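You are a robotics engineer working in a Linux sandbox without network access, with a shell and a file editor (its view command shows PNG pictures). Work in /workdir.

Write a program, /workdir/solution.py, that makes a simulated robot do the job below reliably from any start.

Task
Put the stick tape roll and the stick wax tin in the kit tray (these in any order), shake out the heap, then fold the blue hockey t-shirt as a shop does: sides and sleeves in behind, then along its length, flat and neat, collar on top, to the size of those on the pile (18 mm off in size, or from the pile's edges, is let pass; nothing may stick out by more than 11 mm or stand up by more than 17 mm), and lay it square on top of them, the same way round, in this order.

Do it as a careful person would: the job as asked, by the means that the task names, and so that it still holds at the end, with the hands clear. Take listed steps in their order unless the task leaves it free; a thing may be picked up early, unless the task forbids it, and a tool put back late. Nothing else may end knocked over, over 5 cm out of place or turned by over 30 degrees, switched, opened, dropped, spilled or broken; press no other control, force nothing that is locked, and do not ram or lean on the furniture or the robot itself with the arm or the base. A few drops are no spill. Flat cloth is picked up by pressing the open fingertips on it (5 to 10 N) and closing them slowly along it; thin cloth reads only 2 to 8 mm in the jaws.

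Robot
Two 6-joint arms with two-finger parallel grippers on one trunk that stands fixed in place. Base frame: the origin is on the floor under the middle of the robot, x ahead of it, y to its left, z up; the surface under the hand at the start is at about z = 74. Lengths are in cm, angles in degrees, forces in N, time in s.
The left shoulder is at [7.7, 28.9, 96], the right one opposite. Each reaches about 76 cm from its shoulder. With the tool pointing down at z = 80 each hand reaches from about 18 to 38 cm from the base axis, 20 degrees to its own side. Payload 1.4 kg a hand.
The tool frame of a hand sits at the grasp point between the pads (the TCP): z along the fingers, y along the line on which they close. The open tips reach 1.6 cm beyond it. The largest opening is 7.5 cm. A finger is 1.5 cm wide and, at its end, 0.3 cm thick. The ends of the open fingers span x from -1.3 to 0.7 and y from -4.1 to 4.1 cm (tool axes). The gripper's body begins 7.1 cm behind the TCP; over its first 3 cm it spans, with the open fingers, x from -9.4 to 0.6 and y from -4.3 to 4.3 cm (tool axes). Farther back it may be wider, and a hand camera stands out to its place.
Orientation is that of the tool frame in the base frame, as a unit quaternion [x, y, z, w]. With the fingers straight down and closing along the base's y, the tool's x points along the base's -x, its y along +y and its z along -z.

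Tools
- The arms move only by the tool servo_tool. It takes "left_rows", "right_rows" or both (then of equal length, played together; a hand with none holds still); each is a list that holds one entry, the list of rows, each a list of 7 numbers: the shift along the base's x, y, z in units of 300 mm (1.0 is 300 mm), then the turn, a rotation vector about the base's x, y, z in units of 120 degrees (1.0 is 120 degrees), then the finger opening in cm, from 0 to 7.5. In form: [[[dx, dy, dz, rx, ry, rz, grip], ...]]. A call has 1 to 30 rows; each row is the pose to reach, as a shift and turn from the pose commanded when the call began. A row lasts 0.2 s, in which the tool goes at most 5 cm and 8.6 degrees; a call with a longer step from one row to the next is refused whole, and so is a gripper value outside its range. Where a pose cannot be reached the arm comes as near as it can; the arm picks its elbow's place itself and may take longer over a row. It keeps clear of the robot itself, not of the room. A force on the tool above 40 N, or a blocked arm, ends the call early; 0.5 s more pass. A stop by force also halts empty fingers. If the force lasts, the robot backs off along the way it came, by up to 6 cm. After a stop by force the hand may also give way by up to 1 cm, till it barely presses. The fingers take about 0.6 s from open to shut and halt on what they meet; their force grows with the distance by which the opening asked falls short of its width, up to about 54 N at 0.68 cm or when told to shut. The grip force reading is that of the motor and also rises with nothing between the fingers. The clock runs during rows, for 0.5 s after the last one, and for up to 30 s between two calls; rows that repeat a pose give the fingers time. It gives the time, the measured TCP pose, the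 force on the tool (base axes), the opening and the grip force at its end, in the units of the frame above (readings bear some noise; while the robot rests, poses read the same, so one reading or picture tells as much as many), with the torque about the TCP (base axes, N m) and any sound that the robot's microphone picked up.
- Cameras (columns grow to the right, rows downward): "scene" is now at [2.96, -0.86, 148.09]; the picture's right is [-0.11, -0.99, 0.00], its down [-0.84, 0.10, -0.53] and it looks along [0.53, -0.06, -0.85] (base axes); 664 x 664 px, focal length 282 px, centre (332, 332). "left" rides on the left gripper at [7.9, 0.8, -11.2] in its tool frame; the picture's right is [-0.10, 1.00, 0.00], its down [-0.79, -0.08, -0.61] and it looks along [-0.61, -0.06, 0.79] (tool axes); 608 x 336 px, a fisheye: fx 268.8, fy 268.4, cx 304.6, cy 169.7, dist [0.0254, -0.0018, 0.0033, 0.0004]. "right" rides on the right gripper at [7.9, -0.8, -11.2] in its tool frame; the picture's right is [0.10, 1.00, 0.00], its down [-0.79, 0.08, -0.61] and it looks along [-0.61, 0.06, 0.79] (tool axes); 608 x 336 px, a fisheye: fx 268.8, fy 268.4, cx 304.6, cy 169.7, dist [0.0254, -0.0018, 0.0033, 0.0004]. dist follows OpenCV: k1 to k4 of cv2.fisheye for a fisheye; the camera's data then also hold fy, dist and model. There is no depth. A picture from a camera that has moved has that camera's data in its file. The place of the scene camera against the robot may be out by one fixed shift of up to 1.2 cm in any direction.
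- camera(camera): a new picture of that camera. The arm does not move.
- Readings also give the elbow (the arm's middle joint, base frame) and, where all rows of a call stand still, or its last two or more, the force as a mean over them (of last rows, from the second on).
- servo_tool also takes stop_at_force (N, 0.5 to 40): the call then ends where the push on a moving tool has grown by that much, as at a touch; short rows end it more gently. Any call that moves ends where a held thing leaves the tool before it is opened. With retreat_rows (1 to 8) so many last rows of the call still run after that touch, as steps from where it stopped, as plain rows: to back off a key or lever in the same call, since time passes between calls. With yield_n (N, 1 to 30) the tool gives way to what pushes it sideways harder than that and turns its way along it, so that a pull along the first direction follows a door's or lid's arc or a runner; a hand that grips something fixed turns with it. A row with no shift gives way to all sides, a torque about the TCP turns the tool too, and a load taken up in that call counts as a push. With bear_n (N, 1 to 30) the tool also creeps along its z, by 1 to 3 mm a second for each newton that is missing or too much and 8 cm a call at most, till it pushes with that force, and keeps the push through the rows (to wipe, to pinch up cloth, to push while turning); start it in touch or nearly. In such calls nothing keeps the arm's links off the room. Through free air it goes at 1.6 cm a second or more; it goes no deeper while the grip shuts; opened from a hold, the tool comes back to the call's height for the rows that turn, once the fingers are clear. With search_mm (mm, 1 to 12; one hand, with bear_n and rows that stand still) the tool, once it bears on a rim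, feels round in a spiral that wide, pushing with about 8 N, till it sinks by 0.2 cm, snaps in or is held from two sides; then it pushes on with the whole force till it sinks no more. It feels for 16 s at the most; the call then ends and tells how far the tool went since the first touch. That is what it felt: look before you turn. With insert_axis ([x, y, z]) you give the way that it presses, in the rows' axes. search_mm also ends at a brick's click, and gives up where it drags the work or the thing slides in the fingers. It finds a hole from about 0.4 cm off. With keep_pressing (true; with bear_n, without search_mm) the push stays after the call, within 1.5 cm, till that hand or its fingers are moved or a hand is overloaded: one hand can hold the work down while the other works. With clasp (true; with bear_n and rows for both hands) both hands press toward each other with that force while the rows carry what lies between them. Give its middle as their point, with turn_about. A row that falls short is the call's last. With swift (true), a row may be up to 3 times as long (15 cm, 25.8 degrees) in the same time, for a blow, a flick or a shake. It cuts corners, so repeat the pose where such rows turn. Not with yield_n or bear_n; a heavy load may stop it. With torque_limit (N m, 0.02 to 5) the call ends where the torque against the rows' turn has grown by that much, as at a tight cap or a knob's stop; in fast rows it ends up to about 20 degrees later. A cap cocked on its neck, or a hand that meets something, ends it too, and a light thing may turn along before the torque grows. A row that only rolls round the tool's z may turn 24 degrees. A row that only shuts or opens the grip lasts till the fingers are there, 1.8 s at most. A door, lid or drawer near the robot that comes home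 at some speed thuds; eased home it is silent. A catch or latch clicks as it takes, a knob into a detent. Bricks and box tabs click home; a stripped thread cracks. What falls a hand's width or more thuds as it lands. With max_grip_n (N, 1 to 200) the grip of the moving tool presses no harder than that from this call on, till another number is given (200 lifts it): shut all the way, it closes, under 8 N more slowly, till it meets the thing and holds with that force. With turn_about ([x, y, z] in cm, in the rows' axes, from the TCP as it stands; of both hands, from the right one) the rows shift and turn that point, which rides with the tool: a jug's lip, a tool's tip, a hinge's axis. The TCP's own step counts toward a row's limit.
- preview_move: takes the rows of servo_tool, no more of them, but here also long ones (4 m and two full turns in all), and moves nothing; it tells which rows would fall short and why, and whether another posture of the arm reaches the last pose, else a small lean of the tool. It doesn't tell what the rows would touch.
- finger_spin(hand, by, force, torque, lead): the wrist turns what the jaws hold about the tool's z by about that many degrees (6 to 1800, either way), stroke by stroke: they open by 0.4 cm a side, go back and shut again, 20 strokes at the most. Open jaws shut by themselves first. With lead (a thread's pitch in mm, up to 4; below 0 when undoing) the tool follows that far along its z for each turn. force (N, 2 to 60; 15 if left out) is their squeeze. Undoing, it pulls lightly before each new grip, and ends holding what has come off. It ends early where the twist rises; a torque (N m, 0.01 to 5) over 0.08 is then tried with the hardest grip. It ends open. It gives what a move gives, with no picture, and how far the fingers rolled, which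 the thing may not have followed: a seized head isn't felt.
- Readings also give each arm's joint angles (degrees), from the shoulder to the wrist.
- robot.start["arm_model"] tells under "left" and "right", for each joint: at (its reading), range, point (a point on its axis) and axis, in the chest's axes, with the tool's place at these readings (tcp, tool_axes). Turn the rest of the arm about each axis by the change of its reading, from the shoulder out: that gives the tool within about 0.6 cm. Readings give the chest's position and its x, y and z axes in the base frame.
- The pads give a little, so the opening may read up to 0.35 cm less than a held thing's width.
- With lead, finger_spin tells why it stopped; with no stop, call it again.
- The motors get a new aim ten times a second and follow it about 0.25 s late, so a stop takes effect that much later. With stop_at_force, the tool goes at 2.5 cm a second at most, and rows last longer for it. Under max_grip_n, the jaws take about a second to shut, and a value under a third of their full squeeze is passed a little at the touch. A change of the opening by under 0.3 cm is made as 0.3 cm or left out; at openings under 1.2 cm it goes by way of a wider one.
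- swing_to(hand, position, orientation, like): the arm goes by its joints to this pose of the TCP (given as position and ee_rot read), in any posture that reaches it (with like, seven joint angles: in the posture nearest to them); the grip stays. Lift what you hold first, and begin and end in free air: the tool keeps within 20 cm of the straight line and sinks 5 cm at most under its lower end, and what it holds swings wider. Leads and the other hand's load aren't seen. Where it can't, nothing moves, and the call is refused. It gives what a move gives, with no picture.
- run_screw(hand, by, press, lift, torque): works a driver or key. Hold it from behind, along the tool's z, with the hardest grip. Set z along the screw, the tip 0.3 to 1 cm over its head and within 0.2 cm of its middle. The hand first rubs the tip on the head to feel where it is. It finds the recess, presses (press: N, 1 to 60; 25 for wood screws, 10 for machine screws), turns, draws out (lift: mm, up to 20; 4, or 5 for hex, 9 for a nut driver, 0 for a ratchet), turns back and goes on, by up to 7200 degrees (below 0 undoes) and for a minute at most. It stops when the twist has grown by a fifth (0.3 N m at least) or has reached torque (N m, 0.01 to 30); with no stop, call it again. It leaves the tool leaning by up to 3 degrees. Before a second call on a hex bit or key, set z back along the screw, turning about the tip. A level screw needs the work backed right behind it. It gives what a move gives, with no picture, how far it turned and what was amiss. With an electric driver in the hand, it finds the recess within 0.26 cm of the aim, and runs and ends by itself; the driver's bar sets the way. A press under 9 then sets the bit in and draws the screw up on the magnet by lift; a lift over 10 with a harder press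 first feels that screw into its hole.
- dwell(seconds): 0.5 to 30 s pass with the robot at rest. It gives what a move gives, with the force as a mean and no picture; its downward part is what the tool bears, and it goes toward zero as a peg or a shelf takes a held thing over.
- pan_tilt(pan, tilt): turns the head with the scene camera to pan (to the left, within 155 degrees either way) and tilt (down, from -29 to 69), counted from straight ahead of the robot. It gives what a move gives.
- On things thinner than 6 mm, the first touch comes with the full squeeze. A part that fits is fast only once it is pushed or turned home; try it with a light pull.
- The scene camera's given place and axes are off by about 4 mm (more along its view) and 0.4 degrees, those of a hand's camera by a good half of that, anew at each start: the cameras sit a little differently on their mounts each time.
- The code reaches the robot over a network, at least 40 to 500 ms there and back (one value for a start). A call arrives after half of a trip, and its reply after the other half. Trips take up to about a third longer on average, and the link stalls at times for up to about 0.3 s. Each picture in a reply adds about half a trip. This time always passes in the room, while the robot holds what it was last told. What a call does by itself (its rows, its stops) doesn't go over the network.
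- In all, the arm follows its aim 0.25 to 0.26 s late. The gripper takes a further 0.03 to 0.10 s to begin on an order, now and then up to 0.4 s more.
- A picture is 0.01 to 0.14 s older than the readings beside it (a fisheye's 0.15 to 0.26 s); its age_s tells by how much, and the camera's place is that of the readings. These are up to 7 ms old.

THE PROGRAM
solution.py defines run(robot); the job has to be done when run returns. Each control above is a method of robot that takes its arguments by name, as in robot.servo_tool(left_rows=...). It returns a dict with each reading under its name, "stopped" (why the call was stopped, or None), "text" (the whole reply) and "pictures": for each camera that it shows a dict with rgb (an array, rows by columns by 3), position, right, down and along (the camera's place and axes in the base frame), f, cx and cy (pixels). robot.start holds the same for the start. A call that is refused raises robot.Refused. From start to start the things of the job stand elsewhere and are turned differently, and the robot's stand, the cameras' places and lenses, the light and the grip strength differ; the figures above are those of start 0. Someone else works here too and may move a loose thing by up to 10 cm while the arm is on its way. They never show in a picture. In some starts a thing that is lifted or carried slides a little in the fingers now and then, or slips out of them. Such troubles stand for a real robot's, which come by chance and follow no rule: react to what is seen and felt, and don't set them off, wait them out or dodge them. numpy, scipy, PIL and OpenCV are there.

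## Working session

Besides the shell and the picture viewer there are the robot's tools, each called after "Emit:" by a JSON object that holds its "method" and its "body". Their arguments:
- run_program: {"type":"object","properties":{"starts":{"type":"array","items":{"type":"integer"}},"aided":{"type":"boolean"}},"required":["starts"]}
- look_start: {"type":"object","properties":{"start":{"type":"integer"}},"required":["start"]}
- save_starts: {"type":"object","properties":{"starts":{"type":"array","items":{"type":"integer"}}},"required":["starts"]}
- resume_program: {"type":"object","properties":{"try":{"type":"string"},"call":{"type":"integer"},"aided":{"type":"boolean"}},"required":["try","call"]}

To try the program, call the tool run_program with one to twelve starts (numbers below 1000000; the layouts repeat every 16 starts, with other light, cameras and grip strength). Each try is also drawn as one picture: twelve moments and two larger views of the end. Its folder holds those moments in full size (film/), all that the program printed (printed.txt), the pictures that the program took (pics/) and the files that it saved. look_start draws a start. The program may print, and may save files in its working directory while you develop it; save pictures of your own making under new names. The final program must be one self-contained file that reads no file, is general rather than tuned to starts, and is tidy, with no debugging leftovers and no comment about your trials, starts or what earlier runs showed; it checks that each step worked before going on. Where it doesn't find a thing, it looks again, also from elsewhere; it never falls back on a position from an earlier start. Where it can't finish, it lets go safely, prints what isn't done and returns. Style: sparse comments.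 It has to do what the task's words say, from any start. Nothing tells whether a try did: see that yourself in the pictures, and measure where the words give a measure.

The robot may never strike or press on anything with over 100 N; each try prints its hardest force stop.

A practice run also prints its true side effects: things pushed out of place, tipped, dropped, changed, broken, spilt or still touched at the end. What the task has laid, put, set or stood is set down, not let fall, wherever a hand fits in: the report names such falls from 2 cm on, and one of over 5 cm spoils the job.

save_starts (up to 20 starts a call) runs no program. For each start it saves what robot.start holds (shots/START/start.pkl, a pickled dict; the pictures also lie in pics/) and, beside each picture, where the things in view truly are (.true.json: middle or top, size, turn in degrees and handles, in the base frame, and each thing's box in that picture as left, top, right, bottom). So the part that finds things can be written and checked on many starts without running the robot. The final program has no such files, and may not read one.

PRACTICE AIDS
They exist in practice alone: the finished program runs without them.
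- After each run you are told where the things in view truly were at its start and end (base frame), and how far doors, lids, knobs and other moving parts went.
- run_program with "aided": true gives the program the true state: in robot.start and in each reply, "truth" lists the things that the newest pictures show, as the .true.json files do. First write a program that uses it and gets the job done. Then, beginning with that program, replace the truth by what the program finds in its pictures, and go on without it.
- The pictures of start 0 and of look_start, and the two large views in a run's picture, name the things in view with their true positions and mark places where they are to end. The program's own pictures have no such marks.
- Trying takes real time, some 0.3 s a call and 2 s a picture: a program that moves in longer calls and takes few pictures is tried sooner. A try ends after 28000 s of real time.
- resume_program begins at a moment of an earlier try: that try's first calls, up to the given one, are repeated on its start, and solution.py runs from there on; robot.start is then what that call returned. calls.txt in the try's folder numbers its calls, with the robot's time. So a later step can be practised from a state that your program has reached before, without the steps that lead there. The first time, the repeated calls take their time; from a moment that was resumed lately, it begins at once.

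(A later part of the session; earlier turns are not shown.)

```bash
cd /workdir; cat dev/lib.py; cat dev/main.py; cat dev/dbg.py
```

```text
"""Stows the tape roll and the wax tin, opens out and folds the t-shirt, and lays it on the pile."""
import math
import numpy as np
import cv2
from scipy.optimize import least_squares
from scipy.spatial.transform import Rotation as Rot

SIDE = {'left': 1, 'right': -1}
OTHER = {'left': 'right', 'right': 'left'}
TABLE = 74.0
TIP = 1.6
UP = np.array([0.0, 0.0, 1.0])


class Trouble(Exception):
    """A step did not go as planned; the caller looks again."""


# ---------------------------------------------------------------- geometry

def norm(v):
    return np.linalg.norm(v, axis=-1)


def unit(v):
    v = np.asarray(v, float)
    return v / max(norm(v), 1e-9)


def rot(axis, deg):
    return Rot.from_rotvec(unit(axis) * math.radians(deg)).as_matrix()


def heading(v):
    return math.degrees(math.atan2(v[1], v[0]))


def dirv(deg):
    return np.stack([np.cos(np.radians(deg)), np.sin(np.radians(deg))], -1)


def wrap(a, period=360.0):
    return (a + period / 2) % period - period / 2


def beyond(value, limit):
    return np.maximum(value - limit, 0)


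def xyz(p, z):
    p = np.asarray(p, float)
    return np.concatenate([p[..., :2], np.broadcast_to(np.asarray(z, float), p.shape[:-1])[..., None]], -1)


def through(points, step=4.0, n=None):
    """Evenly spaced points along a polyline, without its first."""
    points = np.array(points, float)
    s = np.r_[0, np.cumsum(norm(np.diff(points, axis=0)))]
    n = n or max(1, math.ceil(s[-1] / step))
    return np.stack([np.interp(np.arange(1, n + 1) / n * s[-1], s, c) for c in points.T], 1)


def climb(score, start, spread, levels=5):
    q, step = np.array(start, float), np.array(spread, float)
    best = score(q)
    for _ in range(levels):
        for _ in range(12):
            before = best
            for move in np.concatenate([np.diag(step), -np.diag(step)]):
                value = score(q + move)
                if value > best:
                    q, best = q + move, value
            if best == before:
                break
        step /= 2
    return q, best


class Frame:
    """Axes on the table: a runs along the heading yaw, b to the left of it."""

    def __init__(self, origin, yaw):
        self.o, self.yaw, self.u, self.v = np.array(origin, float)[:2], yaw, dirv(yaw), dirv(yaw + 90)

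    def __call__(self, a, b, height=None):
        p = self.o + np.multiply.outer(a, self.u) + np.multiply.outer(b, self.v)
        return p if height is None else xyz(p, TABLE + height)

    def local(self, p):
        d = np.asarray(p)[..., :2] - self.o
        return np.stack([d @ self.u, d @ self.v], -1)


# ---------------------------------------------------------------- the arms' build

LIMITS = np.array([[-110, 110], [-88, 118], [2, 162], [-88, 88], [2, 178], [-118, 118]], float)
CAMERA = np.array([7.9, 0.0, -11.2])
GIRTH = np.array([6.0, 5.8, 4.6, 4.3, 4.5, 7.3, 4.0, 2.5, 2.0, 2.0, 9.2])


def base_of(hand):
    return np.array([6.0, 30.0 * SIDE[hand]])


def radial(hand, p):
    return heading(np.asarray(p)[:2] - base_of(hand))


def stretch_to(hand, p):
    return norm(np.asarray(p)[..., :2] - base_of(hand))


def tool(yaw, pitch=0.0):
    """Fingers down, facing yaw and closing across it; pitch leans the tips forward."""
    return rot(UP, yaw) @ rot([0, 1, 0], -pitch) @ np.diag([-1.0, 1.0, -1.0])


def yaw_of(R):
    """The heading that the tool would face if it were stood upright."""
    upright = rot(np.cross(R[:, 2], -UP), math.degrees(math.acos(np.clip(-R[2, 2], -1, 1)))) @ R
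    return heading(-upright[:2, 0])


def ik(hand, p, R):
    """Joint angles, and by how much the arm could stretch farther."""
    wrist = np.asarray(p, float) - 4.4 * R[:, 0] - 16.7 * R[:, 2]
    turn = radial(hand, wrist)
    u, n = xyz(dirv(turn), 0), xyz(dirv(turn + 90), 0)
    side = float(np.clip(R[:, 2] @ n, -1, 1))
    d = unit(R[:, 2] - side * n)
    pitch = (math.degrees(math.atan2(d @ u, d[2])) + 60) % 360 - 60
    fore = wrist - 7.35 * d - xyz(base_of(hand), 96)
    r, h = fore @ u - 2.0, fore[2]
    bend = math.acos(np.clip((r * r + h * h - 26.4 ** 2 - 25.22 ** 2) / (2 * 26.4 * 25.22), -1, 1))
    shoulder = math.degrees(math.atan2(r, h) - math.atan2(25.22 * math.sin(bend), 26.4 + 25.22 * math.cos(bend)))
    elbow = math.degrees(bend) + 13.76
    x0 = np.cross(n, d)
    roll = math.degrees(math.atan2(np.cross(x0, R[:, 0]) @ R[:, 2], x0 @ R[:, 0]))
    q = np.array([turn, shoulder, elbow, pitch - shoulder - elbow, 90 + math.degrees(math.asin(side)), roll])
    return q, 51.62 - math.hypot(r, h)


def chain(hand, q):
    """Shoulder, elbow, the two wrist joints, the TCP and the tool's axes."""
    u, n = xyz(dirv(q[0]), 0), xyz(dirv(q[0] + 90), 0)
    upper, fore, d = (math.sin(a) * u + math.cos(a) * UP for a in np.radians([q[1], q[1] + q[2] - 13.76, q[1:4].sum()]))
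    joints = np.cumsum([xyz(base_of(hand), 96) + 2 * u, 26.4 * upper, 25.22 * fore, 7.35 * d], 0)
    z = math.sin(math.radians(q[4])) * d - math.cos(math.radians(q[4])) * n
    x = rot(z, q[5]) @ np.cross(n, d)
    return joints, joints[3] + 16.7 * z + 4.4 * x, np.stack([x, np.cross(z, x), z], 1)


def skeleton(hand, p, R):
    """Centres of the balls, of radius GIRTH, that stand for the arm."""
    q = ik(hand, p, R)[0]
    shoulder, elbow, wrist, roll = chain(hand, q)[0]
    bracket = wrist - 24.5 * rot(xyz(dirv(q[0] + 90), 0), q[1] + q[2]) @ UP
    gripper = p + np.array([[-4.4, 0, -10], [-2.2, 0, -4.5], [0, 0, 0], CAMERA]) @ R.T
    return np.array([shoulder, elbow, (bracket + wrist) / 2, (bracket + 3 * wrist) / 4, wrist, roll, *gripper, bracket])


def gap_between(left, right):
    a, b = skeleton('left', *left[:2]), skeleton('right', *right[:2])
    return float((norm(a[:, None] - b) - GIRTH[:, None] - GIRTH).min())


def margin(hand, p, R):
    """Room left to the joints' ends and to the trunk, in degrees (a centimetre counts as four)."""
    q, slack = ik(hand, p, R)
    wrist, camera = np.abs(p + np.array([[-4.4, 0, -16.7], CAMERA]) @ R.T)
    trunk = min(norm(np.maximum(point - box, 0)) - radius for point, box, radius in
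                ((wrist, (16.5, 41, 99), 7.5), (camera, (9, 36, 100), 2.5), (camera, (16.5, 14, 86), 3.5)))
    return min(4 * slack, 4 * trunk, float(np.minimum(q - LIMITS[:, 0], LIMITS[:, 1] - q).min()))


def tip_pose(hand, tip, R, need=4.0):
    """The tool with its fingertips at tip, leaned for reach or off the trunk by as little as it takes."""
    axis, best = xyz(dirv(radial(hand, tip) - 90), 0), (-1e9, None)
    for off_trunk in range(0, 41, 5) if tip[0] < 34 else (0,):
        for lean in range(0, 96, 2) if stretch_to(hand, tip) > 33 else sorted(range(-40, 70, 2), key=abs):
            R2 = rot([0, 1, 0], off_trunk) @ rot(axis, lean) @ R
            pose = (tip - TIP * R2[:, 2], R2)
            room = margin(hand, *pose)
            if room >= need:
                return pose
            best = max(best, (room, pose), key=lambda b: b[0])
    return best[1]


def facing_within(hand, p, yaw):
    return tool(radial(hand, p) + np.clip(wrap(yaw - radial(hand, p)), -105, 105))


def leaned(hand, p, R, need=3.0):
    return tip_pose(hand, p + TIP * R[:, 2], R, need)[1]


def turn_between(Ra, Rb):
    return Rot.from_matrix(Rb @ Ra.T).as_rotvec()


def blend(a, b, t):
    return (a[0] + (b[0] - a[0]) * t, Rot.from_rotvec(turn_between(a[1], b[1]) * t).as_matrix() @ a[1],
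            a[2] + (b[2] - a[2]) * t)


def steps_needed(a, b, step=4.8, turn=8.3):
    return max(1, math.ceil(norm(b[0] - a[0]) / step), math.ceil(np.degrees(norm(turn_between(a[1], b[1]))) / turn))


def giving_way(hand, p, R, angle):
    """The pose leaned about the fingertips, with the wrist toward the hand's own side."""
    return tip_pose(hand, p + TIP * R[:, 2], rot([1, 0, 0], -SIDE[hand] * angle) @ R, 1.0) if angle > 0 else (p, R)


def kept_apart(rows):
    """Leans both tools wherever the arms would meet."""
    def leaning(i, angle):
        return {h: (*giving_way(h, *rows[h][i][:2], angle), rows[h][i][2]) for h in SIDE}

    n = len(rows['left'])
    need = np.array([next((a for a in range(0, 36, 4) if gap_between(**leaning(i, a)) > 2.2), 36) for i in range(n)])
    need = (need - 5 * np.abs(np.arange(n)[:, None] - np.arange(n))).max(1)
    fixed = [leaning(i, need[i]) for i in range(n)]
    return {h: [f[h] for f in fixed] for h in SIDE}


# ---------------------------------------------------------------- moving

class Arms:
    """Keeps the commanded poses. A row is (TCP, tool axes, opening) in the base frame."""

    def __init__(self, robot):
        self.robot, self.last = robot, robot.start
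        self.cmd = {h: self.pose(h) for h in SIDE}
        self.grip = {h: min(7.5, round(self.width(h), 1)) for h in SIDE}
        self.unsure = {h: True for h in SIDE}
        self.offset = {h: np.zeros(2) for h in SIDE}
        self.floor = {h: 0.3 for h in SIDE}
        self.white = {}
        self.edge, self.end = BOX[0], BOX[3]
        self.tray = self.tray_home = self.pile = self.packet = None

    def pose(self, hand):
        return np.array(self.last[hand + '_position'], float), Rot.from_quat(self.last[hand + '_ee_rot']).as_matrix()

    def pos(self, hand):
        return self.pose(hand)[0]

    def width(self, hand):
        return self.last[hand + '_width']

    def now(self, hand):
        return (*self.cmd[hand], self.grip[hand])

    def tip(self, hand):
        return self.cmd[hand][0] + TIP * self.cmd[hand][1][:, 2]

    def felt_tip(self, hand):
        p, R = self.pose(hand)
        return p + TIP * R[:, 2]

    def play(self, rows, **options):
        """Plays rows (hand -> list) and tells whether they ran to their end."""
        n = max(len(r) for r in rows.values())
        rows = {h: [self.now(h)] + r + r[-1:] * (n - len(r)) for h, r in rows.items()}
        k = 3 if options.get('swift') else 1
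        fine = {h: [] for h in rows}
        for i in range(n):
            m = max(steps_needed(r[i], r[i + 1], 4.8 * k, 8.3 * k) for r in rows.values())
            for h, r in rows.items():
                fine[h] += [blend(r[i], r[i + 1], (j + 1) / m) for j in range(m)]
        total = len(fine[h])
        for i in range(0, total, 30):
            args = {h + '_rows': [[[*((p - self.cmd[h][0]) / 30).tolist(),
                                    *(np.degrees(turn_between(self.cmd[h][1], R)) / 120).tolist(),
                                    float(np.clip(g, 0, 7.5))] for p, R, g in r[i:i + 30]]] for h, r in fine.items()}
            self.last = self.robot.servo_tool(**args, **options)
            cut = bool(self.last['stopped']) or any('out of reach' in key for key in self.last)
            if cut: log('   !', self.last['stopped'], [(k, self.last[k]) for k in self.last if 'out of reach' in k])  # DEV
            for h, r in fine.items():
                p, R, self.grip[h] = r[i:i + 30][-1]
                self.cmd[h] = (np.array(p, float), R)
                if cut:
                    self.cmd[h], self.unsure[h] = self.pose(h), True
                elif 'bear_n' in options:
                    self.cmd[h], self.unsure[h] = (self.pos(h), R), True
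                elif self.unsure[h] and i + 30 >= total and p[2] > TABLE + 6:
                    self.cmd[h], self.unsure[h] = self.pose(h), False
            if cut:
                return False
        return True

    def line(self, hand, p=None, R=None, grip=None, n=1, step=4.5, start=None):
        a = start or self.now(hand)
        b = (a[0] if p is None else np.asarray(p, float), a[1] if R is None else R, a[2] if grip is None else grip)
        n = max(n, steps_needed(a, b, step))
        return [(*blend(a, b, (i + 1) / n)[:2], b[2]) for i in range(n)]

    def move(self, hand, p=None, R=None, grip=None, n=1, **options):
        return self.play({hand: self.line(hand, p, R, grip, n)}, **options)

    def swing(self, hand, start, p, R, grip):
        """Rows that go round the arm's base, by way of its joint angles."""
        qa, qb = ik(hand, *start[:2])[0], ik(hand, p, R)[0]
        ea, eb = start[0] - chain(hand, qa)[1], p - chain(hand, qb)[1]
        way = []
        for t in np.arange(1, 60) / 60:
            _, at, axes = chain(hand, qa + (qb - qa) * t)
            at = at + ea * (1 - t) + eb * t
            way.append((xyz(at, max(at[2], min(start[0][2], p[2]))), axes, grip))
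        way.append((p, R, grip))
        rows = [start]
        for a, b in zip(way, way[1:]):
            if steps_needed(rows[-1], b) > 1:
                rows.append(a)
        return [(at, leaned(hand, at, axes, 1.0), grip) for at, axes, _ in rows[1:]] + way[-1:]

    def route(self, hand, p, R, grip=None, clear=TABLE + 11):
        """Up, across at a safe height, and down to the pose."""
        rows = [self.now(hand)]
        p0, R0, grip0 = rows[0]
        if p0[2] < clear - 1:
            rows += self.line(hand, xyz(p0, clear), leaned(hand, xyz(p0, clear), R0))
        over = xyz(p, max(p[2], clear))
        rows += self.swing(hand, rows[-1], over, leaned(hand, over, R) if p[2] < clear else R, grip0 if grip is None else grip)
        if p[2] < clear:
            rows += self.line(hand, p, R, start=rows[-1], step=3.5)
        return rows[1:]

    def together(self, ways):
        """Plays the hands' rows, holding one back for as long as it takes to keep the arms apart."""
        def delayed(rows):
            late = {h: [self.now(h)] * max(rows * SIDE[h], 0) + ways[h] for h in SIDE}
            n = max(map(len, late.values()))
            return {h: way + way[-1:] * (n - len(way)) for h, way in late.items()}

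        def worth(rows):
            return min(3.0, *map(gap_between, *delayed(rows).values())) - 0.01 * abs(rows)

        return self.play(delayed(max(range(-20, 21, 4), key=worth)) if len(ways) == 2 else ways)

    def travel(self, goals, clear=TABLE + 11):
        if not self.together({h: self.route(h, *goal, clear=clear) for h, goal in goals.items()}):
            raise Trouble('an arm did not get there')

    def aside(self, hand, angle=50):
        return xyz(base_of(hand) + 29 * dirv(angle * SIDE[hand]), 94), tool(angle * SIDE[hand])

    def park(self, *hands, angle=50):
        away = [h for h in hands or SIDE if norm(self.cmd[h][0] - self.aside(h, angle)[0]) > 3]
        if away:
            self.together({h: self.route(h, *self.aside(h, angle)) for h in away})

    def trace(self, hand, tips, R=None):
        """Rows that take the fingertips through tips while the tool turns evenly to R."""
        R0 = self.cmd[hand][1]
        R = tool(yaw_of(R0)) if R is None else R
        here, there = radial(hand, self.cmd[hand][0]), radial(hand, tips[-1])
        yaws = [here + wrap(yaw_of(R0) - here), there + wrap(yaw_of(R) - there)]
        leans = [turn_between(tool(yaw), axes) for yaw, axes in zip(yaws, (R0, R))]
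        rows = []
        for t, tip in zip(np.arange(1, len(tips) + 1) / len(tips), tips):
            lean = Rot.from_rotvec(leans[0] * (1 - t) + leans[1] * t).as_matrix()
            rows.append((*tip_pose(hand, np.asarray(tip, float), lean @ tool(yaws[0] * (1 - t) + yaws[1] * t)), self.grip[hand]))
        return rows

    def glide(self, paths, step=3.5, **options):
        """paths: hand -> (way points of the fingertips, tool axes at the end or None for upright)."""
        ways = {h: [self.tip(h), *points] for h, (points, _) in paths.items()}
        n = max(len(through(way, step)) for way in ways.values())
        rows = {h: self.trace(h, through(ways[h], n=n), R) for h, (_, R) in paths.items()}
        return self.play(kept_apart(rows) if len(rows) == 2 else rows, **options)

    def picture(self, camera):
        reply = self.robot.camera(camera=camera)
        self.truth, self.pic = reply.get('truth'), (camera, reply['pictures'][camera])  # DEV
        return reply['pictures'][camera]

    def scene(self):
        view = View(self.picture('scene'), arms={h: self.pose(h) for h in SIDE}, white=self.white.get('scene'))
        self.white['scene'] = view.white
        return view

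    def close_up(self, hand):
        view = View(self.picture(hand), fingers=(*self.pose(hand), self.width(hand)), white=self.white.get(hand))
        self.white[hand] = view.white
        return view


# ---------------------------------------------------------------- the job

def recognise(A, view, mask, near, done):
    """The step that the t-shirt is ready for, and its frame. near: its frame after the last step, if known."""
    printed = print_area(view, mask, 1.2) > 6
    seen = ~overhang(A)
    if A.packet:
        guess, size = A.packet
        guesses = guess, Frame(GRID[view.cloth(1.5 + float(drape(A, guess.o)))].mean(0), guess.yaw)
        F, cover = max((fit_packet(view, G, size, lambda points: drape(A, points)) for G in guesses), key=lambda f: f[1])
        log('PACKET AT', F.o, F.yaw, cover)  # DEV
        A.packet = (F, size) if cover > 0.6 else None
        if A.packet:
            return square_up if norm(F.o - A.pile.o) < 8 else stack, F
    if near is not None and done[-1:] in ([shake_out], [diagonal_from_flat]):
        F, misfit = fit_yoke(mask, near, -np.sign(near.yaw), seen)
        log('YOKE', F.o, F.yaw, misfit, printed)  # DEV
        return (spread, F) if misfit < 0.9 and not printed else (shake_out, None)
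    if near is not None and done[-1:] != [spread]:
        points = GRID[view.cloth(1.2 if printed else 0.9)]
        along, overhangs = near.local(points)[:, 0], points[:, 0] < A.edge + 1
        cut = overhangs.any() and not printed
        F, length, sides = oblong(points[along > along[overhangs].max() + 1] if cut else points, near.yaw)
        widths = np.diff(sides)[:-1]
        log('OBLONG', F.o, F.yaw, length, 'print', print_area(view, mask, 1.2), '\n', sides.T, np.diff(sides).T)  # DEV
        if 16.0 < widths.min() and widths.max() < OPT.get('wide', 25):
            if printed and 20 < length < 27:
                curled = print_area(view, mask, 1.2) < 54 and smooth_collar not in done[-2:-1]
                return smooth_collar if curled else measure_packet, F
            if not printed and (25 if cut else 45) < length < 52:
                return fold_strip, Frame(F(length - LENGTH, 0), F.yaw)
        F, misfit = fit_shirt(mask, 1, near.yaw, seen)
        log('FIT', 1, F.o, F.yaw, misfit, fold_line(view, F))  # DEV
        if not printed and misfit < 1.0 and all(b and 6 < b < 14.8 for b in fold_line(view, F)):
            return fold_second_side, F
    F, misfit = fit_shirt(mask, seen=seen)
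    log('FIT', 0, F.o, F.yaw, misfit)  # DEV
    if COUNT.get('laid', 0) < OPT.get('relay', 0) and not printed and misfit < 2.5 and abs(F.yaw) < 30: return diagonal_from_flat, F  # DEV
    if not printed and abs(F.yaw) < 30:
        if misfit < OPT.get('limit', 0.8) and plan_first_side(A, F, None)[0] < 90:
            return fold_first_side, F
    return shake_out, None


def fold_and_stack(A):
    """Looks before each step, and starts over by shaking the t-shirt out if a fold has gone wrong."""
    F, failures, done = None, 0, []
    F = OPT.get('hint')  # DEV
    for attempt in range(OPT.get('steps', 30)):
        try:
            view = look_for(A, lambda view: view if area(view.plan('blue') & on_table(A)) > 30 else None)
            if view is None:
                return False
            mask = view.cloth(0.4)
            facts(A, 'look')  # DEV
            step, F = recognise(A, view, mask, F, done) if failures < 3 else (shake_out, None)
            mark(A, step.__name__, F)  # DEV
            if stop_here(A, step): return False  # DEV
            done.append(step)
            F, failures = step(A, view, mask, F), 0
            if F is STACKED or done[-4:] == [square_up] * 4:
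                return True
        except Trouble as trouble:
            print('Trying again:', trouble)
            log('TROUBLE', trouble)  # DEV
            failures += 1
            recover(A)
    return False


def run(robot):
    log('WALL', time.time())  # DEV
    if START == 100: return  # DEV
    A = Arms(Counted(robot))
    try:
        A.park(angle=85)
        A.robot.pan_tilt(pan=HEAD[0], tilt=HEAD[1])
        A.edge, A.end = find_table(A.scene())
        A.pile = look_for(A, find_pile)
        log('edge', A.edge, A.end, OPT)
        log('left out', stow_both(A))
        try:
            log('DONE', fold_and_stack(A))
        except TimeUp:
            log('TIME UP')
            A.robot.limit = 1e9
            recover(A)
        A.robot.limit = 1e9
        if A.tray_home and not OPT.get('nohome'):
            log('HOME', bring_tray(A, [A.tray_home]))
        A.park()
    except Exception:
        log(traceback.format_exc())
        facts(A, 'fail', True)


import os, time, traceback
LOG = open('log.txt', 'a') if __name__ != 'lib' else None
T0 = time.time()
START = int(os.getcwd().split('start')[-1].split('_')[0]) if 'start' in os.getcwd() else 0


def log(*a):
    with np.printoptions(precision=1, suppress=True, linewidth=200):
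        print(*[round(x, 2) if isinstance(x, float) else x for x in a], file=LOG, flush=True)


def state(A, hand, tag=''):
    r = A.last
    log(f"{tag:8s} t={r['clock']:.1f} real={time.time() - T0:.0f}", hand, 'tip', A.felt_tip(hand), 'cmd', A.tip(hand), 'F', r[hand + '_ft_force'], 'w', r[hand + '_width'], 'gf', r[hand + '_grasp_force'], r['stopped'] or '')


def keep(A, tag):
    import json
    from PIL import Image
    if not hasattr(A, 'pic'): return
    os.makedirs('tags', exist_ok=True)
    name = f"tags/{int(A.last['clock']):04d}_{tag}_{A.pic[0]}"
    Image.fromarray(A.pic[1]['rgb']).save(name + '.png')
    json.dump({k: (v.tolist() if isinstance(v, np.ndarray) else v) for k, v in A.pic[1].items() if k != 'rgb'}, open(name + '.json', 'w'), default=str)


def side_view(A, centre, bearings, distance, height, tag):
    if not OPT.get('sides'): return
    for b in bearings:
        R = tool(b, 45); p = xyz(centre - distance * dirv(b), TABLE + height) - TIP * R[:, 2]
        if margin('right', p, R) > 3 and margin('right', p + 6 * UP, R) > 1 and (p + R @ CAMERA)[0] > 18:
            A.travel({'right': (p, R, 7.5)}, clear=TABLE + 13); A.last = A.robot.dwell(seconds=0.5); A.picture('right'); keep(A, tag)
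            return True


def press_test(A, F):
    if not OPT.get('press'): return
    for a, b in OPT['press']:
        p = F(a, b); R = stance(A, 'right', p, F.yaw, 90)[1]
        if R is None: continue
        A.travel({'right': (xyz(p + A.offset['right'], TABLE + 9.5) - TIP * R[:, 2], R, 7.0)}, clear=TABLE + 12)
        A.move('right', A.cmd['right'][0] - 4.0 * UP, n=4, stop_at_force=10)
        A.play({'right': [A.now('right')] * 4}, bear_n=5); state(A, 'right', 'press')
        A.move('right', A.cmd['right'][0] + 7.0 * UP, n=3)
        facts(A, 'pressed', True)


def facts(A, tag='', shoot=False):
    if shoot:
        A.picture('scene')
    keep(A, tag)
    sh = [t for t in getattr(A, 'truth', None) or [] if 'blue' in t['name']]
    if sh:
        pts = np.array(sh[0]['own_corners'] + [sh[0]['neck']])
        log('  PTS', tag, f"t={A.last['clock']:.0f}", ' '.join('%s(%.1f,%.1f,%.1f)' % (n, *p) for n, p in zip('hR hL sL sR nk'.split(), pts)), 'top', sh[0]['top_z'])


import pickle
RUN = int(os.getcwd().split('/')[-1][:3]) if os.getcwd().split('/')[-1][:3].isdigit() else 0


class TimeUp(Exception):
    pass


class Counted:
    def __init__(self, robot, n=0):
        self.r, self.n, self.start, self.Refused = robot, n, robot.start, robot.Refused
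        self.limit = OPT.get('real', 1e9)

    def __getattr__(self, name):
        def call(**k):
            if time.time() - T0 > self.limit and name == 'camera' and k['camera'] == 'scene':
                raise TimeUp()
            self.n += 1
            return getattr(self.r, name)(**k)
        return call


def mark(A, name, *args):
    d = {k: v for k, v in A.__dict__.items() if k not in ('robot', 'last', 'pic')}
    flat = lambda v: ('F', v.o, v.yaw) if hasattr(v, 'yaw') else v
    if d.get('packet'): d['packet'] = None
    pickle.dump(({k: flat(v) for k, v in d.items()}, [flat(v) for v in args]), open(f'mark_{A.robot.n}.pkl', 'wb'))
    log('MARK', name, A.robot.n)
    return args[0] if args else None


def restore(robot, run, n):
    A = Arms(Counted(robot, n))
    d, args = pickle.load(open(f'/workdir/runs/{run}/mark_{n}.pkl', 'rb'))
    full = lambda v: Frame(*v[1:]) if isinstance(v, tuple) and isinstance(v[0], str) else v
    A.__dict__.update({k: full(v) for k, v in d.items()})
    return (A, *map(full, args))


COUNT = {}


def stop_here(A, step):
    COUNT[step.__name__] = COUNT.get(step.__name__, 0) + 1
    return A.last['clock'] > OPT.get('clock', 1e9) or step.__name__ == OPT.get('until') or COUNT.get('shake_out', 0) > OPT.get('shakes', 99) or COUNT.get('laid', 0) >= OPT.get('lays', 99)
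```

```bash
cd /workdir; cat dev/vis.py
```

```text
# ---------------------------------------------------------------- seeing

RES = 0.25
BOX = (8.0, 100.0, -110.0, 60.0)
GRID = np.stack(np.broadcast_arrays(np.arange(BOX[1], BOX[0], -RES)[:, None], np.arange(BOX[3], BOX[2], -RES)[None, :]), -1)
RING = dirv(np.arange(0, 360, 15))
FINGER = ((1.7, (-1.4, 0.6), (-0.25, 0.5)), (-4.5, (-5.5, 0.7), (-0.3, 2.2)), (-7.1, (-7.0, 0.7), (-0.3, 2.2)))


def to_cell(p):
    p = np.asarray(p, float)
    return np.stack([(BOX[3] - p[..., 1]) / RES, (BOX[1] - p[..., 0]) / RES], -1)


def to_base(c):
    c = np.asarray(c, float)
    return np.stack([BOX[1] - c[..., 1] * RES, BOX[3] - c[..., 0] * RES], -1)


def sample(img, uv, border=0):
    uv = np.asarray(uv, np.float32)
    flat = uv.reshape(-1, uv.shape[-2], 2)
    out = cv2.remap(img.astype(np.float32), flat[..., 0].copy(), flat[..., 1].copy(), cv2.INTER_LINEAR, borderValue=border)
    return out.reshape(uv.shape[:-1] + img.shape[2:])


def disc(r):
    return cv2.getStructuringElement(cv2.MORPH_ELLIPSE, (2 * r + 1, 2 * r + 1))


def grown(mask, r):
    return (cv2.dilate if r > 0 else cv2.erode)(mask.astype(np.uint8), disc(abs(r))) > 0


def closed(mask, r):
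    return grown(grown(mask, r), -r)


def opened(mask, r):
    return grown(grown(mask, -r), r)


def blobs(mask):
    n, labels, stats, _ = cv2.connectedComponentsWithStats(mask.astype(np.uint8))
    return [labels == i for i in sorted(range(1, n), key=lambda i: -stats[i, 4])[:12]]


def contours(mask):
    return cv2.findContours(mask.astype(np.uint8), cv2.RETR_EXTERNAL, cv2.CHAIN_APPROX_NONE)[0]


def filled(mask):
    return cv2.drawContours(np.zeros(mask.shape, np.uint8), contours(mask), -1, 1, -1) > 0


def area(mask):
    return float(mask.sum()) * RES ** 2


def outside_by(mask):
    """Distance of each cell from the mask's outline in cm, below 0 within it."""
    far = [cv2.distanceTransform(m.astype(np.uint8), cv2.DIST_L2, 5) for m in (~mask, mask)]
    return (far[0] - far[1] + mask - 0.5) * RES


class View:
    """A picture, its colours taken relative to the table's and sorted into the things of the job."""

    def __init__(self, pic, arms=None, fingers=None, white=None):
        self.pic = pic
        img = cv2.GaussianBlur(pic['rgb'].astype(np.float32), (0, 0), 0.7)
        hidden = self.behind_fingers(*fingers) if fingers else self.behind_arms(arms or {})
        top = sample(img * ~hidden[..., None], self.pixel(xyz(GRID[60:280:4, ::4], TABLE))).reshape(-1, 3)
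        pale = top[(top.min(1) > 0.62 * top.max(1)) & (top.max(1) > 70)]
        if len(pale) > 60:
            white = np.median(pale[pale.sum(1) >= np.percentile(pale.sum(1), 40)], axis=0)
        self.white = np.full(3, 180.0) if white is None else white
        self.colour = img / self.white.astype(np.float32)
        r, g, b = np.moveaxis(self.colour, -1, 0)
        hi, lo = self.colour.max(-1), self.colour.min(-1)
        self.masks = {
            'blue': (b > 1.5 * r + 0.02) & (b > 1.27 * g),
            'teal': (g > 1.08 * r + 0.06) & (b < 1.2 * g) & (b > 0.7 * g) & ~hidden,
            'yellow': (b < 0.55 * g) & (g > 0.62 * r) & (r > 0.45),
            'red': (r > 1.7 * g + 0.03) & (r > 1.7 * b),
            'dark': (hi < 0.45) & (b < 1.35 * r + 0.02) & (r < 1.7 * g + 0.03) & ~hidden,
            'pale': (lo > 0.55) & (lo > 0.78 * hi) & ~hidden,
            'seen': ~hidden}
        if fingers:
            self.masks['seen'] &= ~grown(opened(self.masks['dark'], 6), 4)

    def pixel(self, P):
        pic = self.pic
        x, y, z = ((np.asarray(P, float) - pic['position']) @ pic[axis] for axis in ('right', 'down', 'along'))
        scale = 1 / np.maximum(z, 1.0)
        if pic.get('model') == 'fisheye':
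            r = np.maximum(np.hypot(x, y), 1e-9)
            t = np.arctan2(r, z)
            scale = t * (1 + sum(k * t ** (2 * i + 2) for i, k in enumerate(pic['dist']))) / r
        return np.stack([pic['cx'] + pic['f'] * x * scale, pic['cy'] + pic.get('fy', pic['f']) * y * scale], -1) - 0.5

    def covered(self, corners):
        out = np.zeros(self.pic['rgb'].shape[:2], np.uint8)
        return cv2.fillConvexPoly(out, cv2.convexHull(np.round(self.pixel(corners)).astype(np.int32)), 1) > 0

    def behind_arms(self, arms):
        out = np.zeros(self.pic['rgb'].shape[:2], bool)
        for hand, pose in arms.items():
            balls = []
            for centre, r in zip(skeleton(hand, *pose), np.minimum(GIRTH, 5.0) + 1.0):
                across = unit(np.cross(centre - self.pic['position'], self.pic['down']))
                balls.append(centre + r * RING @ [across, unit(np.cross(centre - self.pic['position'], across))])
            for i, j in ((0, 1), (1, 4), (10, 4), (4, 5), (5, 6), (6, 8), (6, 9)):
                out |= self.covered(np.concatenate([balls[i], balls[j]]))
        return out

    def behind_fingers(self, p, R, opening):
        body = [(x, y, z) for x, z in ((-9.4, -6.8), (0.8, -6.8), (0.8, -12.0)) for y in np.linspace(-5, 5, 7)]
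        out = self.covered(p + np.array(body) @ R.T)
        for s in (-1, 1):
            finger = [(x, s * (opening / 2 + t), z) for z, xs, ts in FINGER for x in xs for t in ts]
            out |= self.covered(p + np.array(finger) @ R.T)
        v, u = np.indices(out.shape)
        return out | (np.hypot(u - self.pic['cx'], v - self.pic['cy']) > 1.08 * self.pic['f'])

    def plan(self, name, z=TABLE):
        """A mask seen from above, for things at the height z."""
        return sample(self.masks[name], self.pixel(xyz(GRID, z))) > 0.5

    def cloth(self, height=0.6):
        parts = blobs(opened(self.plan('blue', TABLE + height), 1))
        if not parts or area(parts[0]) < 30:
            raise Trouble('the blue t-shirt is not in view')
        return filled(parts[0])

    def fit_solid(self, inside, shape, start, spread, outside=None):
        """Moves a convex solid, shape(parameters) -> corners, till its silhouette covers the inside pixels best."""
        gain = inside.astype(np.float32) - (self.masks['pale'] & ~inside if outside is None else outside)

        def silhouette(q):
            return cv2.convexHull(self.pixel(shape(q)).astype(np.float32))[:, 0]

        def score(q):
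            hull = silhouette(q)
            lo = np.clip(np.floor(hull.min(0)).astype(int) - 1, 0, gain.shape[::-1])
            hi = np.clip(np.ceil(hull.max(0)).astype(int) + 2, 0, gain.shape[::-1])
            if min(hi - lo) < 2:
                return -1e9
            m = np.zeros((hi - lo)[::-1] * 3, np.uint8)
            cv2.fillConvexPoly(m, np.round(((hull - lo) * 3 + 1) * 16).astype(np.int32), 255, shift=4)
            m = cv2.resize(m, None, fx=1 / 3, fy=1 / 3, interpolation=cv2.INTER_AREA)
            return float((m * gain[lo[1]:hi[1], lo[0]:hi[0]]).sum()) / 255

        q, best = climb(score, start, spread)
        return q, best / max(cv2.contourArea(silhouette(q)), 1.0)


ROUND = {'tape roll': ('dark', 5.7), 'wax tin': ('teal', 5.0)}
ROUND_TOP = TABLE + 2.5
TRAY = (18.0, 13.0)
PILE = (23.4, 20.4)
PILE_TOP = 4.1


def box_corners(F, size, heights):
    return np.array([F(a * size[0] / 2, b * size[1] / 2, h) for a in (-1, 1) for b in (-1, 1) for h in heights])


def distance_to_box(F, size, p):
    d = np.abs(F.local(p)) - np.array(size) / 2
    return norm(np.maximum(d, 0)) + np.minimum(d.max(-1), 0)


def find_round(view, name, where):
    colour, size = ROUND[name]
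    heights = (ROUND_TOP - 0.8 if colour == 'teal' else TABLE, ROUND_TOP)
    mask = view.plan(colour, ROUND_TOP - 0.6) & where

    def solid(q, extra=0.0):
        return np.concatenate([xyz(q + RING * (size / 2 + extra), z) for z in heights])

    found = []
    for m in blobs(opened(filled(closed(mask, 4)), 2)):
        if 0.3 < area(m) / (math.pi * size ** 2 / 4) < 4:
            inside = filled(closed(view.masks[colour] & view.covered(solid(GRID[m].mean(0), 3.0)), 3))
            q, cover = view.fit_solid(inside, solid, GRID[m].mean(0), (0.5, 0.5))
            around = inside[view.covered(solid(q, 2.0)) & ~view.covered(solid(q, 0.8))]
            found.append((cover - around.sum() / max(len(around), 1), tuple(q)))
    if found and max(found)[0] > 0.45:
        return np.array(max(found)[1])
    return find_rim(view, where, size / 2) if colour == 'teal' else None


def find_rim(view, where, radius):
    """A tin that lies on its lid shows only an arc of the lid's colour."""
    for part in blobs(view.plan('teal', TABLE + 0.5) & where)[:1]:
        arc = GRID[part]
        start = arc.mean(0) + 0.85 * radius * unit(arc.mean(0) - view.pic['position'][:2])
        q, score = climb(lambda q: -np.abs(norm(arc - q) - radius).mean() - 0.03 * norm(q - start) ** 2, start, (0.5, 0.5))
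        if score > -0.45 and area(part) > 0.8:
            return q


def find_tray(view, where, near=None):
    mask = view.plan('yellow', TABLE + 2) & where
    if near is not None:
        mask &= norm(GRID - near.o) < 24
    parts = [m for m in blobs(mask) if area(m) > 4]
    if sum(map(area, parts)) < 50:
        return None
    c = np.concatenate([GRID[m] for m in parts if norm(GRID[m].mean(0) - GRID[parts[0]].mean(0)) < 16]).mean(0)
    starts = [(*c, a) for a in range(0, 180, 30)] if near is None else [(*near.o, near.yaw), (*c, near.yaw)]
    fits = [view.fit_solid(view.masks['yellow'], lambda q: box_corners(Frame(q, q[2]), TRAY, (0, 3.5)), s, (1.5, 1.5, 8))
            for s in starts]
    q = max(fits, key=lambda f: f[1])[0]
    return Frame(q, q[2])


def find_pile(view):
    """The middle of the top t-shirt, heading toward its collar: the print is widest at that end."""
    parts = blobs(opened(view.plan('red', TABLE + PILE_TOP), 2))
    if not parts or area(filled(parts[0])) < 300:
        return None
    top = filled(parts[0])
    corners = cv2.boxPoints(cv2.minAreaRect(GRID[top].astype(np.float32)))
    axes = [Frame(GRID[top].mean(0), heading(corners[1] - corners[0]) + k) for k in (0, 90, 180, 270)]
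    motif = GRID[grown(top, -6) & ~view.plan('red', TABLE + PILE_TOP)]
    if len(motif) < 50:
        return None

    def widening(F):
        a, b = F.local(motif).T
        return np.corrcoef(a, np.abs(b - b.mean()))[0, 1] + a.mean() / 5

    F = max(axes, key=widening)
    inside = filled(view.masks['red'] & view.covered(box_corners(F, (30, 30), (0, PILE_TOP))))
    q, _ = view.fit_solid(inside, lambda q: box_corners(Frame(q, q[2]), PILE, (PILE_TOP - 1.5, PILE_TOP - 0.4)),
                          (*F.o, F.yaw), (0.6, 0.6, 3))
    return Frame(q, wrap(q[2]))


def find_table(view):
    """x just within the table's front edge, and y of its left end."""
    top, x, y = view.plan('pale') | view.plan('blue'), GRID[:, 0, 0], GRID[0, :, 1]
    edge = x[np.argmax((top[:, np.abs(y + 7) < 20].mean(1) < 0.3) & (x < 40))] + 1.0
    return float(edge), float(y[np.argmax(top[(x > edge + 2) & (x < 80)].mean(0) > 0.4)])


HALF_SHIRT = np.array([(0, 18.25), (29.3, 18.2), (28, 21.8), (38.6, 27.4), (45.2, 14.8), (49.7, 5.7)])
SHIRT = np.concatenate([HALF_SHIRT, [(48.4, 0)], HALF_SHIRT[::-1] * [1, -1]])
MIDDLE = 24.8


def drawn(polygon):
    cells = np.round(to_cell(polygon) * 16).astype(np.int32)
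    return cv2.fillPoly(np.zeros(GRID.shape[:2], np.uint8), [cells], 1, shift=4) > 0


def outline_fit(mask, rim, starts, seen=True, stay=0.0):
    """Lays the points rim, given in a frame, on the mask's outline. Returns that frame and their mean distance."""
    field, middle = np.where(seen, outside_by(mask), 0.4), rim.mean(0)
    starts = [np.array([*F(*middle), F.yaw]) for F in starts]

    def misfit(q):
        return np.abs(sample(field, to_cell(Frame(q, q[2])(*(rim - middle).T)), 9)).mean()

    first = min(starts, key=misfit)
    q, _ = climb(lambda q: -misfit(q) - stay * norm((q - first) * [1, 1, 0.2]) ** 2, first, (1, 1, 4))
    return Frame(Frame(q, q[2])(*-middle), q[2]), float(misfit(q))


def fit_shirt(mask, folded=0, near=None, seen=True):
    """The frame at the middle of the hem, heading toward the collar, and the misfit.

    folded names the side that is turned in: 1 for the left, -1 for the right."""
    rim, centre = through([*SHIRT, SHIRT[0]], 1.0), GRID[mask].mean(0)
    yaws = range(-180, 180, 10) if near is None else near + np.arange(-20, 21, 5)
    return outline_fit(mask, rim[folded * rim[:, 1] < 7], [Frame(Frame(centre, a)(-MIDDLE, 4 * folded), a) for a in yaws], seen)


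def fit_part(mask, F, near):
    """The t-shirt's frame as the stretch of its outline round the point near has it."""
    rim = through([*SHIRT, SHIRT[0]], 0.7)
    return outline_fit(mask, rim[norm(rim - near) < 10], [F], stay=0.01)[0]


def fit_yoke(mask, guess, s, seen=True):
    """The t-shirt's frame as the outline from one shoulder to the far cuff on the side s has it, and the misfit."""
    rim = through([*SHIRT, SHIRT[0]], 0.7)
    rim = rim[(rim[:, 0] > 34) & (s * rim[:, 1] > -15)]
    starts = [Frame(Frame(guess(44 + a, b), guess.yaw + turn)(-44, 0), guess.yaw + turn)
              for a in range(-6, 7, 2) for b in range(-6, 7, 2) for turn in range(-18, 19, 6)]
    return outline_fit(mask, rim, starts, seen)


def corners_of(mask):
    """Where the outline juts out, the sharpest first."""
    rim = max(contours(mask), key=len)[:, 0]
    share = cv2.GaussianBlur(mask.astype(np.float32), (0, 0), 1.8 / RES)[rim[:, 1], rim[:, 0]]
    rim, found = to_base(rim), []
    for i in np.argsort(share):
        if share[i] < 0.44 and share[i] <= share[norm(rim - rim[i]) < 2].min() and all(norm(rim[i] - p) > 3 for p in found):
            found.append(rim[i])
    return found


def inward_at(mask, p):
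    return unit(GRID[mask & (norm(GRID - p) < 5)].mean(0) - p)


def print_area(view, mask, height=0.6):
    return area(grown(mask, -3) & ~view.plan('blue', TABLE + height) & view.plan('seen', TABLE + height))


def oblong(points, yaw):
    """The frame at the middle of the near end, the length, and the two sides' offsets at nine stations."""
    for _ in range(3):
        F = Frame(points.mean(0), yaw)
        a, b = F.local(points).T
        lo, hi = np.percentile(a, [1, 99])
        stations = lo + (hi - lo) * np.linspace(0.1, 0.9, 9)
        sides = np.array([np.percentile(b[np.argsort(np.abs(a - t))[:300]], [0, 100]) for t in stations])
        slope, mid = np.polyfit(stations, sides.mean(1), 1)
        yaw += math.degrees(math.atan(slope))
    lanes = mid + np.linspace(-0.4, 0.4, 9) * np.median(np.diff(sides))
    lo, hi = np.median([np.percentile(a[np.argsort(np.abs(b - t))[:400]], [0, 100]) for t in lanes], 0)
    return Frame(F(lo, mid), yaw), hi - lo, sides - mid


def cloth_ends(view, starts, way, height, far):
    """How far the cloth goes from each start along the direction way; nan where its outline is not in view."""
    out = np.arange(-4, far, 0.1)
    uv = view.pixel(xyz(starts[:, None] + out[:, None] * way, TABLE + height))
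    blue, seen = (sample(view.masks[name], uv) > 0.5 for name in ('blue', 'seen'))
    ends = len(out) - np.argmax(blue[:, ::-1], 1)
    return np.array([out[i] if 5 < i < len(out) - 6 and row[i - 3:i + 6].all() else np.nan for i, row in zip(ends, seen)])


def middling(values, least=2):
    values = values[~np.isnan(values)]
    return float(np.median(values)) if len(values) >= least else None


def fit_packet(view, guess, size, ground):
    """The middle of the folded t-shirt, which lies over the heights ground(points)."""
    rim = through(np.array([(1, 1), (1, -1), (-1, -1), (-1, 1), (1, 1)]) * np.array(size) / 2, 3.0)

    def solid(q):
        points = Frame(q, q[2])(*rim.T)
        return np.concatenate([xyz(points, TABLE + ground(points) + h) for h in (0.7, 2.4)])

    blue = (opened(view.masks['blue'], 1) & grown(view.covered(solid((*guess.o, guess.yaw))), 20)).astype(np.uint8)
    if not blue.any():
        return guess, 0.0
    hull = cv2.fillConvexPoly(blue, cv2.convexHull(cv2.findNonZero(blue)), 1) > 0
    inside = hull & ~view.masks['red'] | filled(view.masks['blue'])
    outside = ~inside & (view.masks['seen'] | view.masks['red'])
    q, cover = max((view.fit_solid(inside, solid, (*guess.o, guess.yaw + d), (1.5, 1.5, 5), outside) for d in (-12, 0, 12)),
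                   key=lambda f: f[1])
    return Frame(q, q[2]), cover


def shift_of_outline(view, mask, at, guess, height):
    """How far the hand's camera sees the cloth's outline near at from where the mask has it, and the misfit."""
    blue = view.plan('blue', TABLE + height)
    rim = GRID[blue & ~grown(blue, -1) & grown(view.plan('seen', TABLE + height), -2) & grown(opened(~blue, 3), 2)]
    rim = rim[norm(rim - at - guess) < 13]
    if len(rim) < 20:
        return guess, 9.0
    field, weight = outside_by(mask), np.exp(-norm(rim - at - guess) ** 2 / 60)

    def misfit(q):
        moved = Frame(at, q[2])(*((rim - at - q[:2]) * (1 + q[3])).T)
        return float(np.minimum(np.abs(sample(field, to_cell(moved), 9) + RES / 2), 1.5) @ weight / weight.sum())

    def score(q):
        return -misfit(q) - 0.01 * norm(q[:2] - guess) ** 2 - 0.003 * q[2] ** 2 - 10 * q[3] ** 2

    q, _ = max((climb(score, (*(guess + d), 0, 0), (0.5, 0.5, 2, 0.03), 4) for d in (0, *RING[::4] * 1.6)), key=lambda f: f[1])
    return q[:2], misfit(q)


CORNERS = SHIRT[[0, 3, -4, -1]]


def fit_halves(mask, seen, left, right):
    """Explains the outline of the t-shirt that lies doubled along the line between two hands.

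    Returns the misfit, the two held points of the t-shirt, and for each of its corners the place and how far it lies clear."""
    line, rim, field = Frame(left, heading(right - left)), through([*SHIRT, SHIRT[0]], 1.5), outside_by(mask)
    span = norm(right - left)
    outline = to_base(max(contours(mask), key=len)[::6, 0])
    outline = outline[(line.local(outline)[:, 1] > 5) & (sample(grown(seen, -4), to_cell(outline)) > 0.5)]

    def laid(points, held, slack):
        t, h = Frame(held[0], heading(held[1] - held[0])).local(points).T
        length = norm(held[1] - held[0])
        return line(t + (span - length) / 2 + slack[2], np.maximum(np.abs(h) - np.where(h > 0, *slack[:2]), 0)), h

    def misfit(held, slack):
        points = laid(rim, held, slack)[0]
        stray = np.clip(sample(field, to_cell(points)), 0, 6) * (sample(seen, to_cell(points)) > 0.5)
        return float(2 * stray.mean() + np.minimum(norm(outline[:, None] - points).min(1), 6).mean())

    def refined(held, slack):
        def cost(q):
            return (misfit(q[:4].reshape(2, 2), q[4:]) + 0.02 * norm(q[:4] - held.ravel()) ** 2
                    + 0.01 * norm(q[4:] - [5, 5, 0]) ** 2)

        q, score = climb(lambda q: -cost(q), [*held.ravel(), *slack], [1] * 7, 2)
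        return -score, q[:4].reshape(2, 2), q[4:]

    if len(outline) < 12:
        return 9.0, None, []
    pairs = [np.array([p, q]) for p in rim[rim[:, 1] >= 0] for q in rim if 0 < norm(p - q) - span < 7]
    tried = sorted(((held, (lost, lost, 0)) for held in pairs for lost in (3.5, 7)), key=lambda o: misfit(*o))
    cost, held, slack = min((refined(*o) for o in tried[:12]), key=lambda f: f[0], default=(9.0, None, None))
    if held is None:
        return cost, None, []
    points, sides = laid(rim, held, slack)
    corners = []
    for p, h in zip(*laid(CORNERS, held, slack)):
        other = filled(drawn(points[sides * h < 0])) if (sides * h < 0).sum() > 2 else np.zeros_like(mask)
        corners.append((p, min(float(sample(outside_by(other), to_cell(p[None]))[0]), line.local(p)[1] - 3)))
    return cost, held, corners
```

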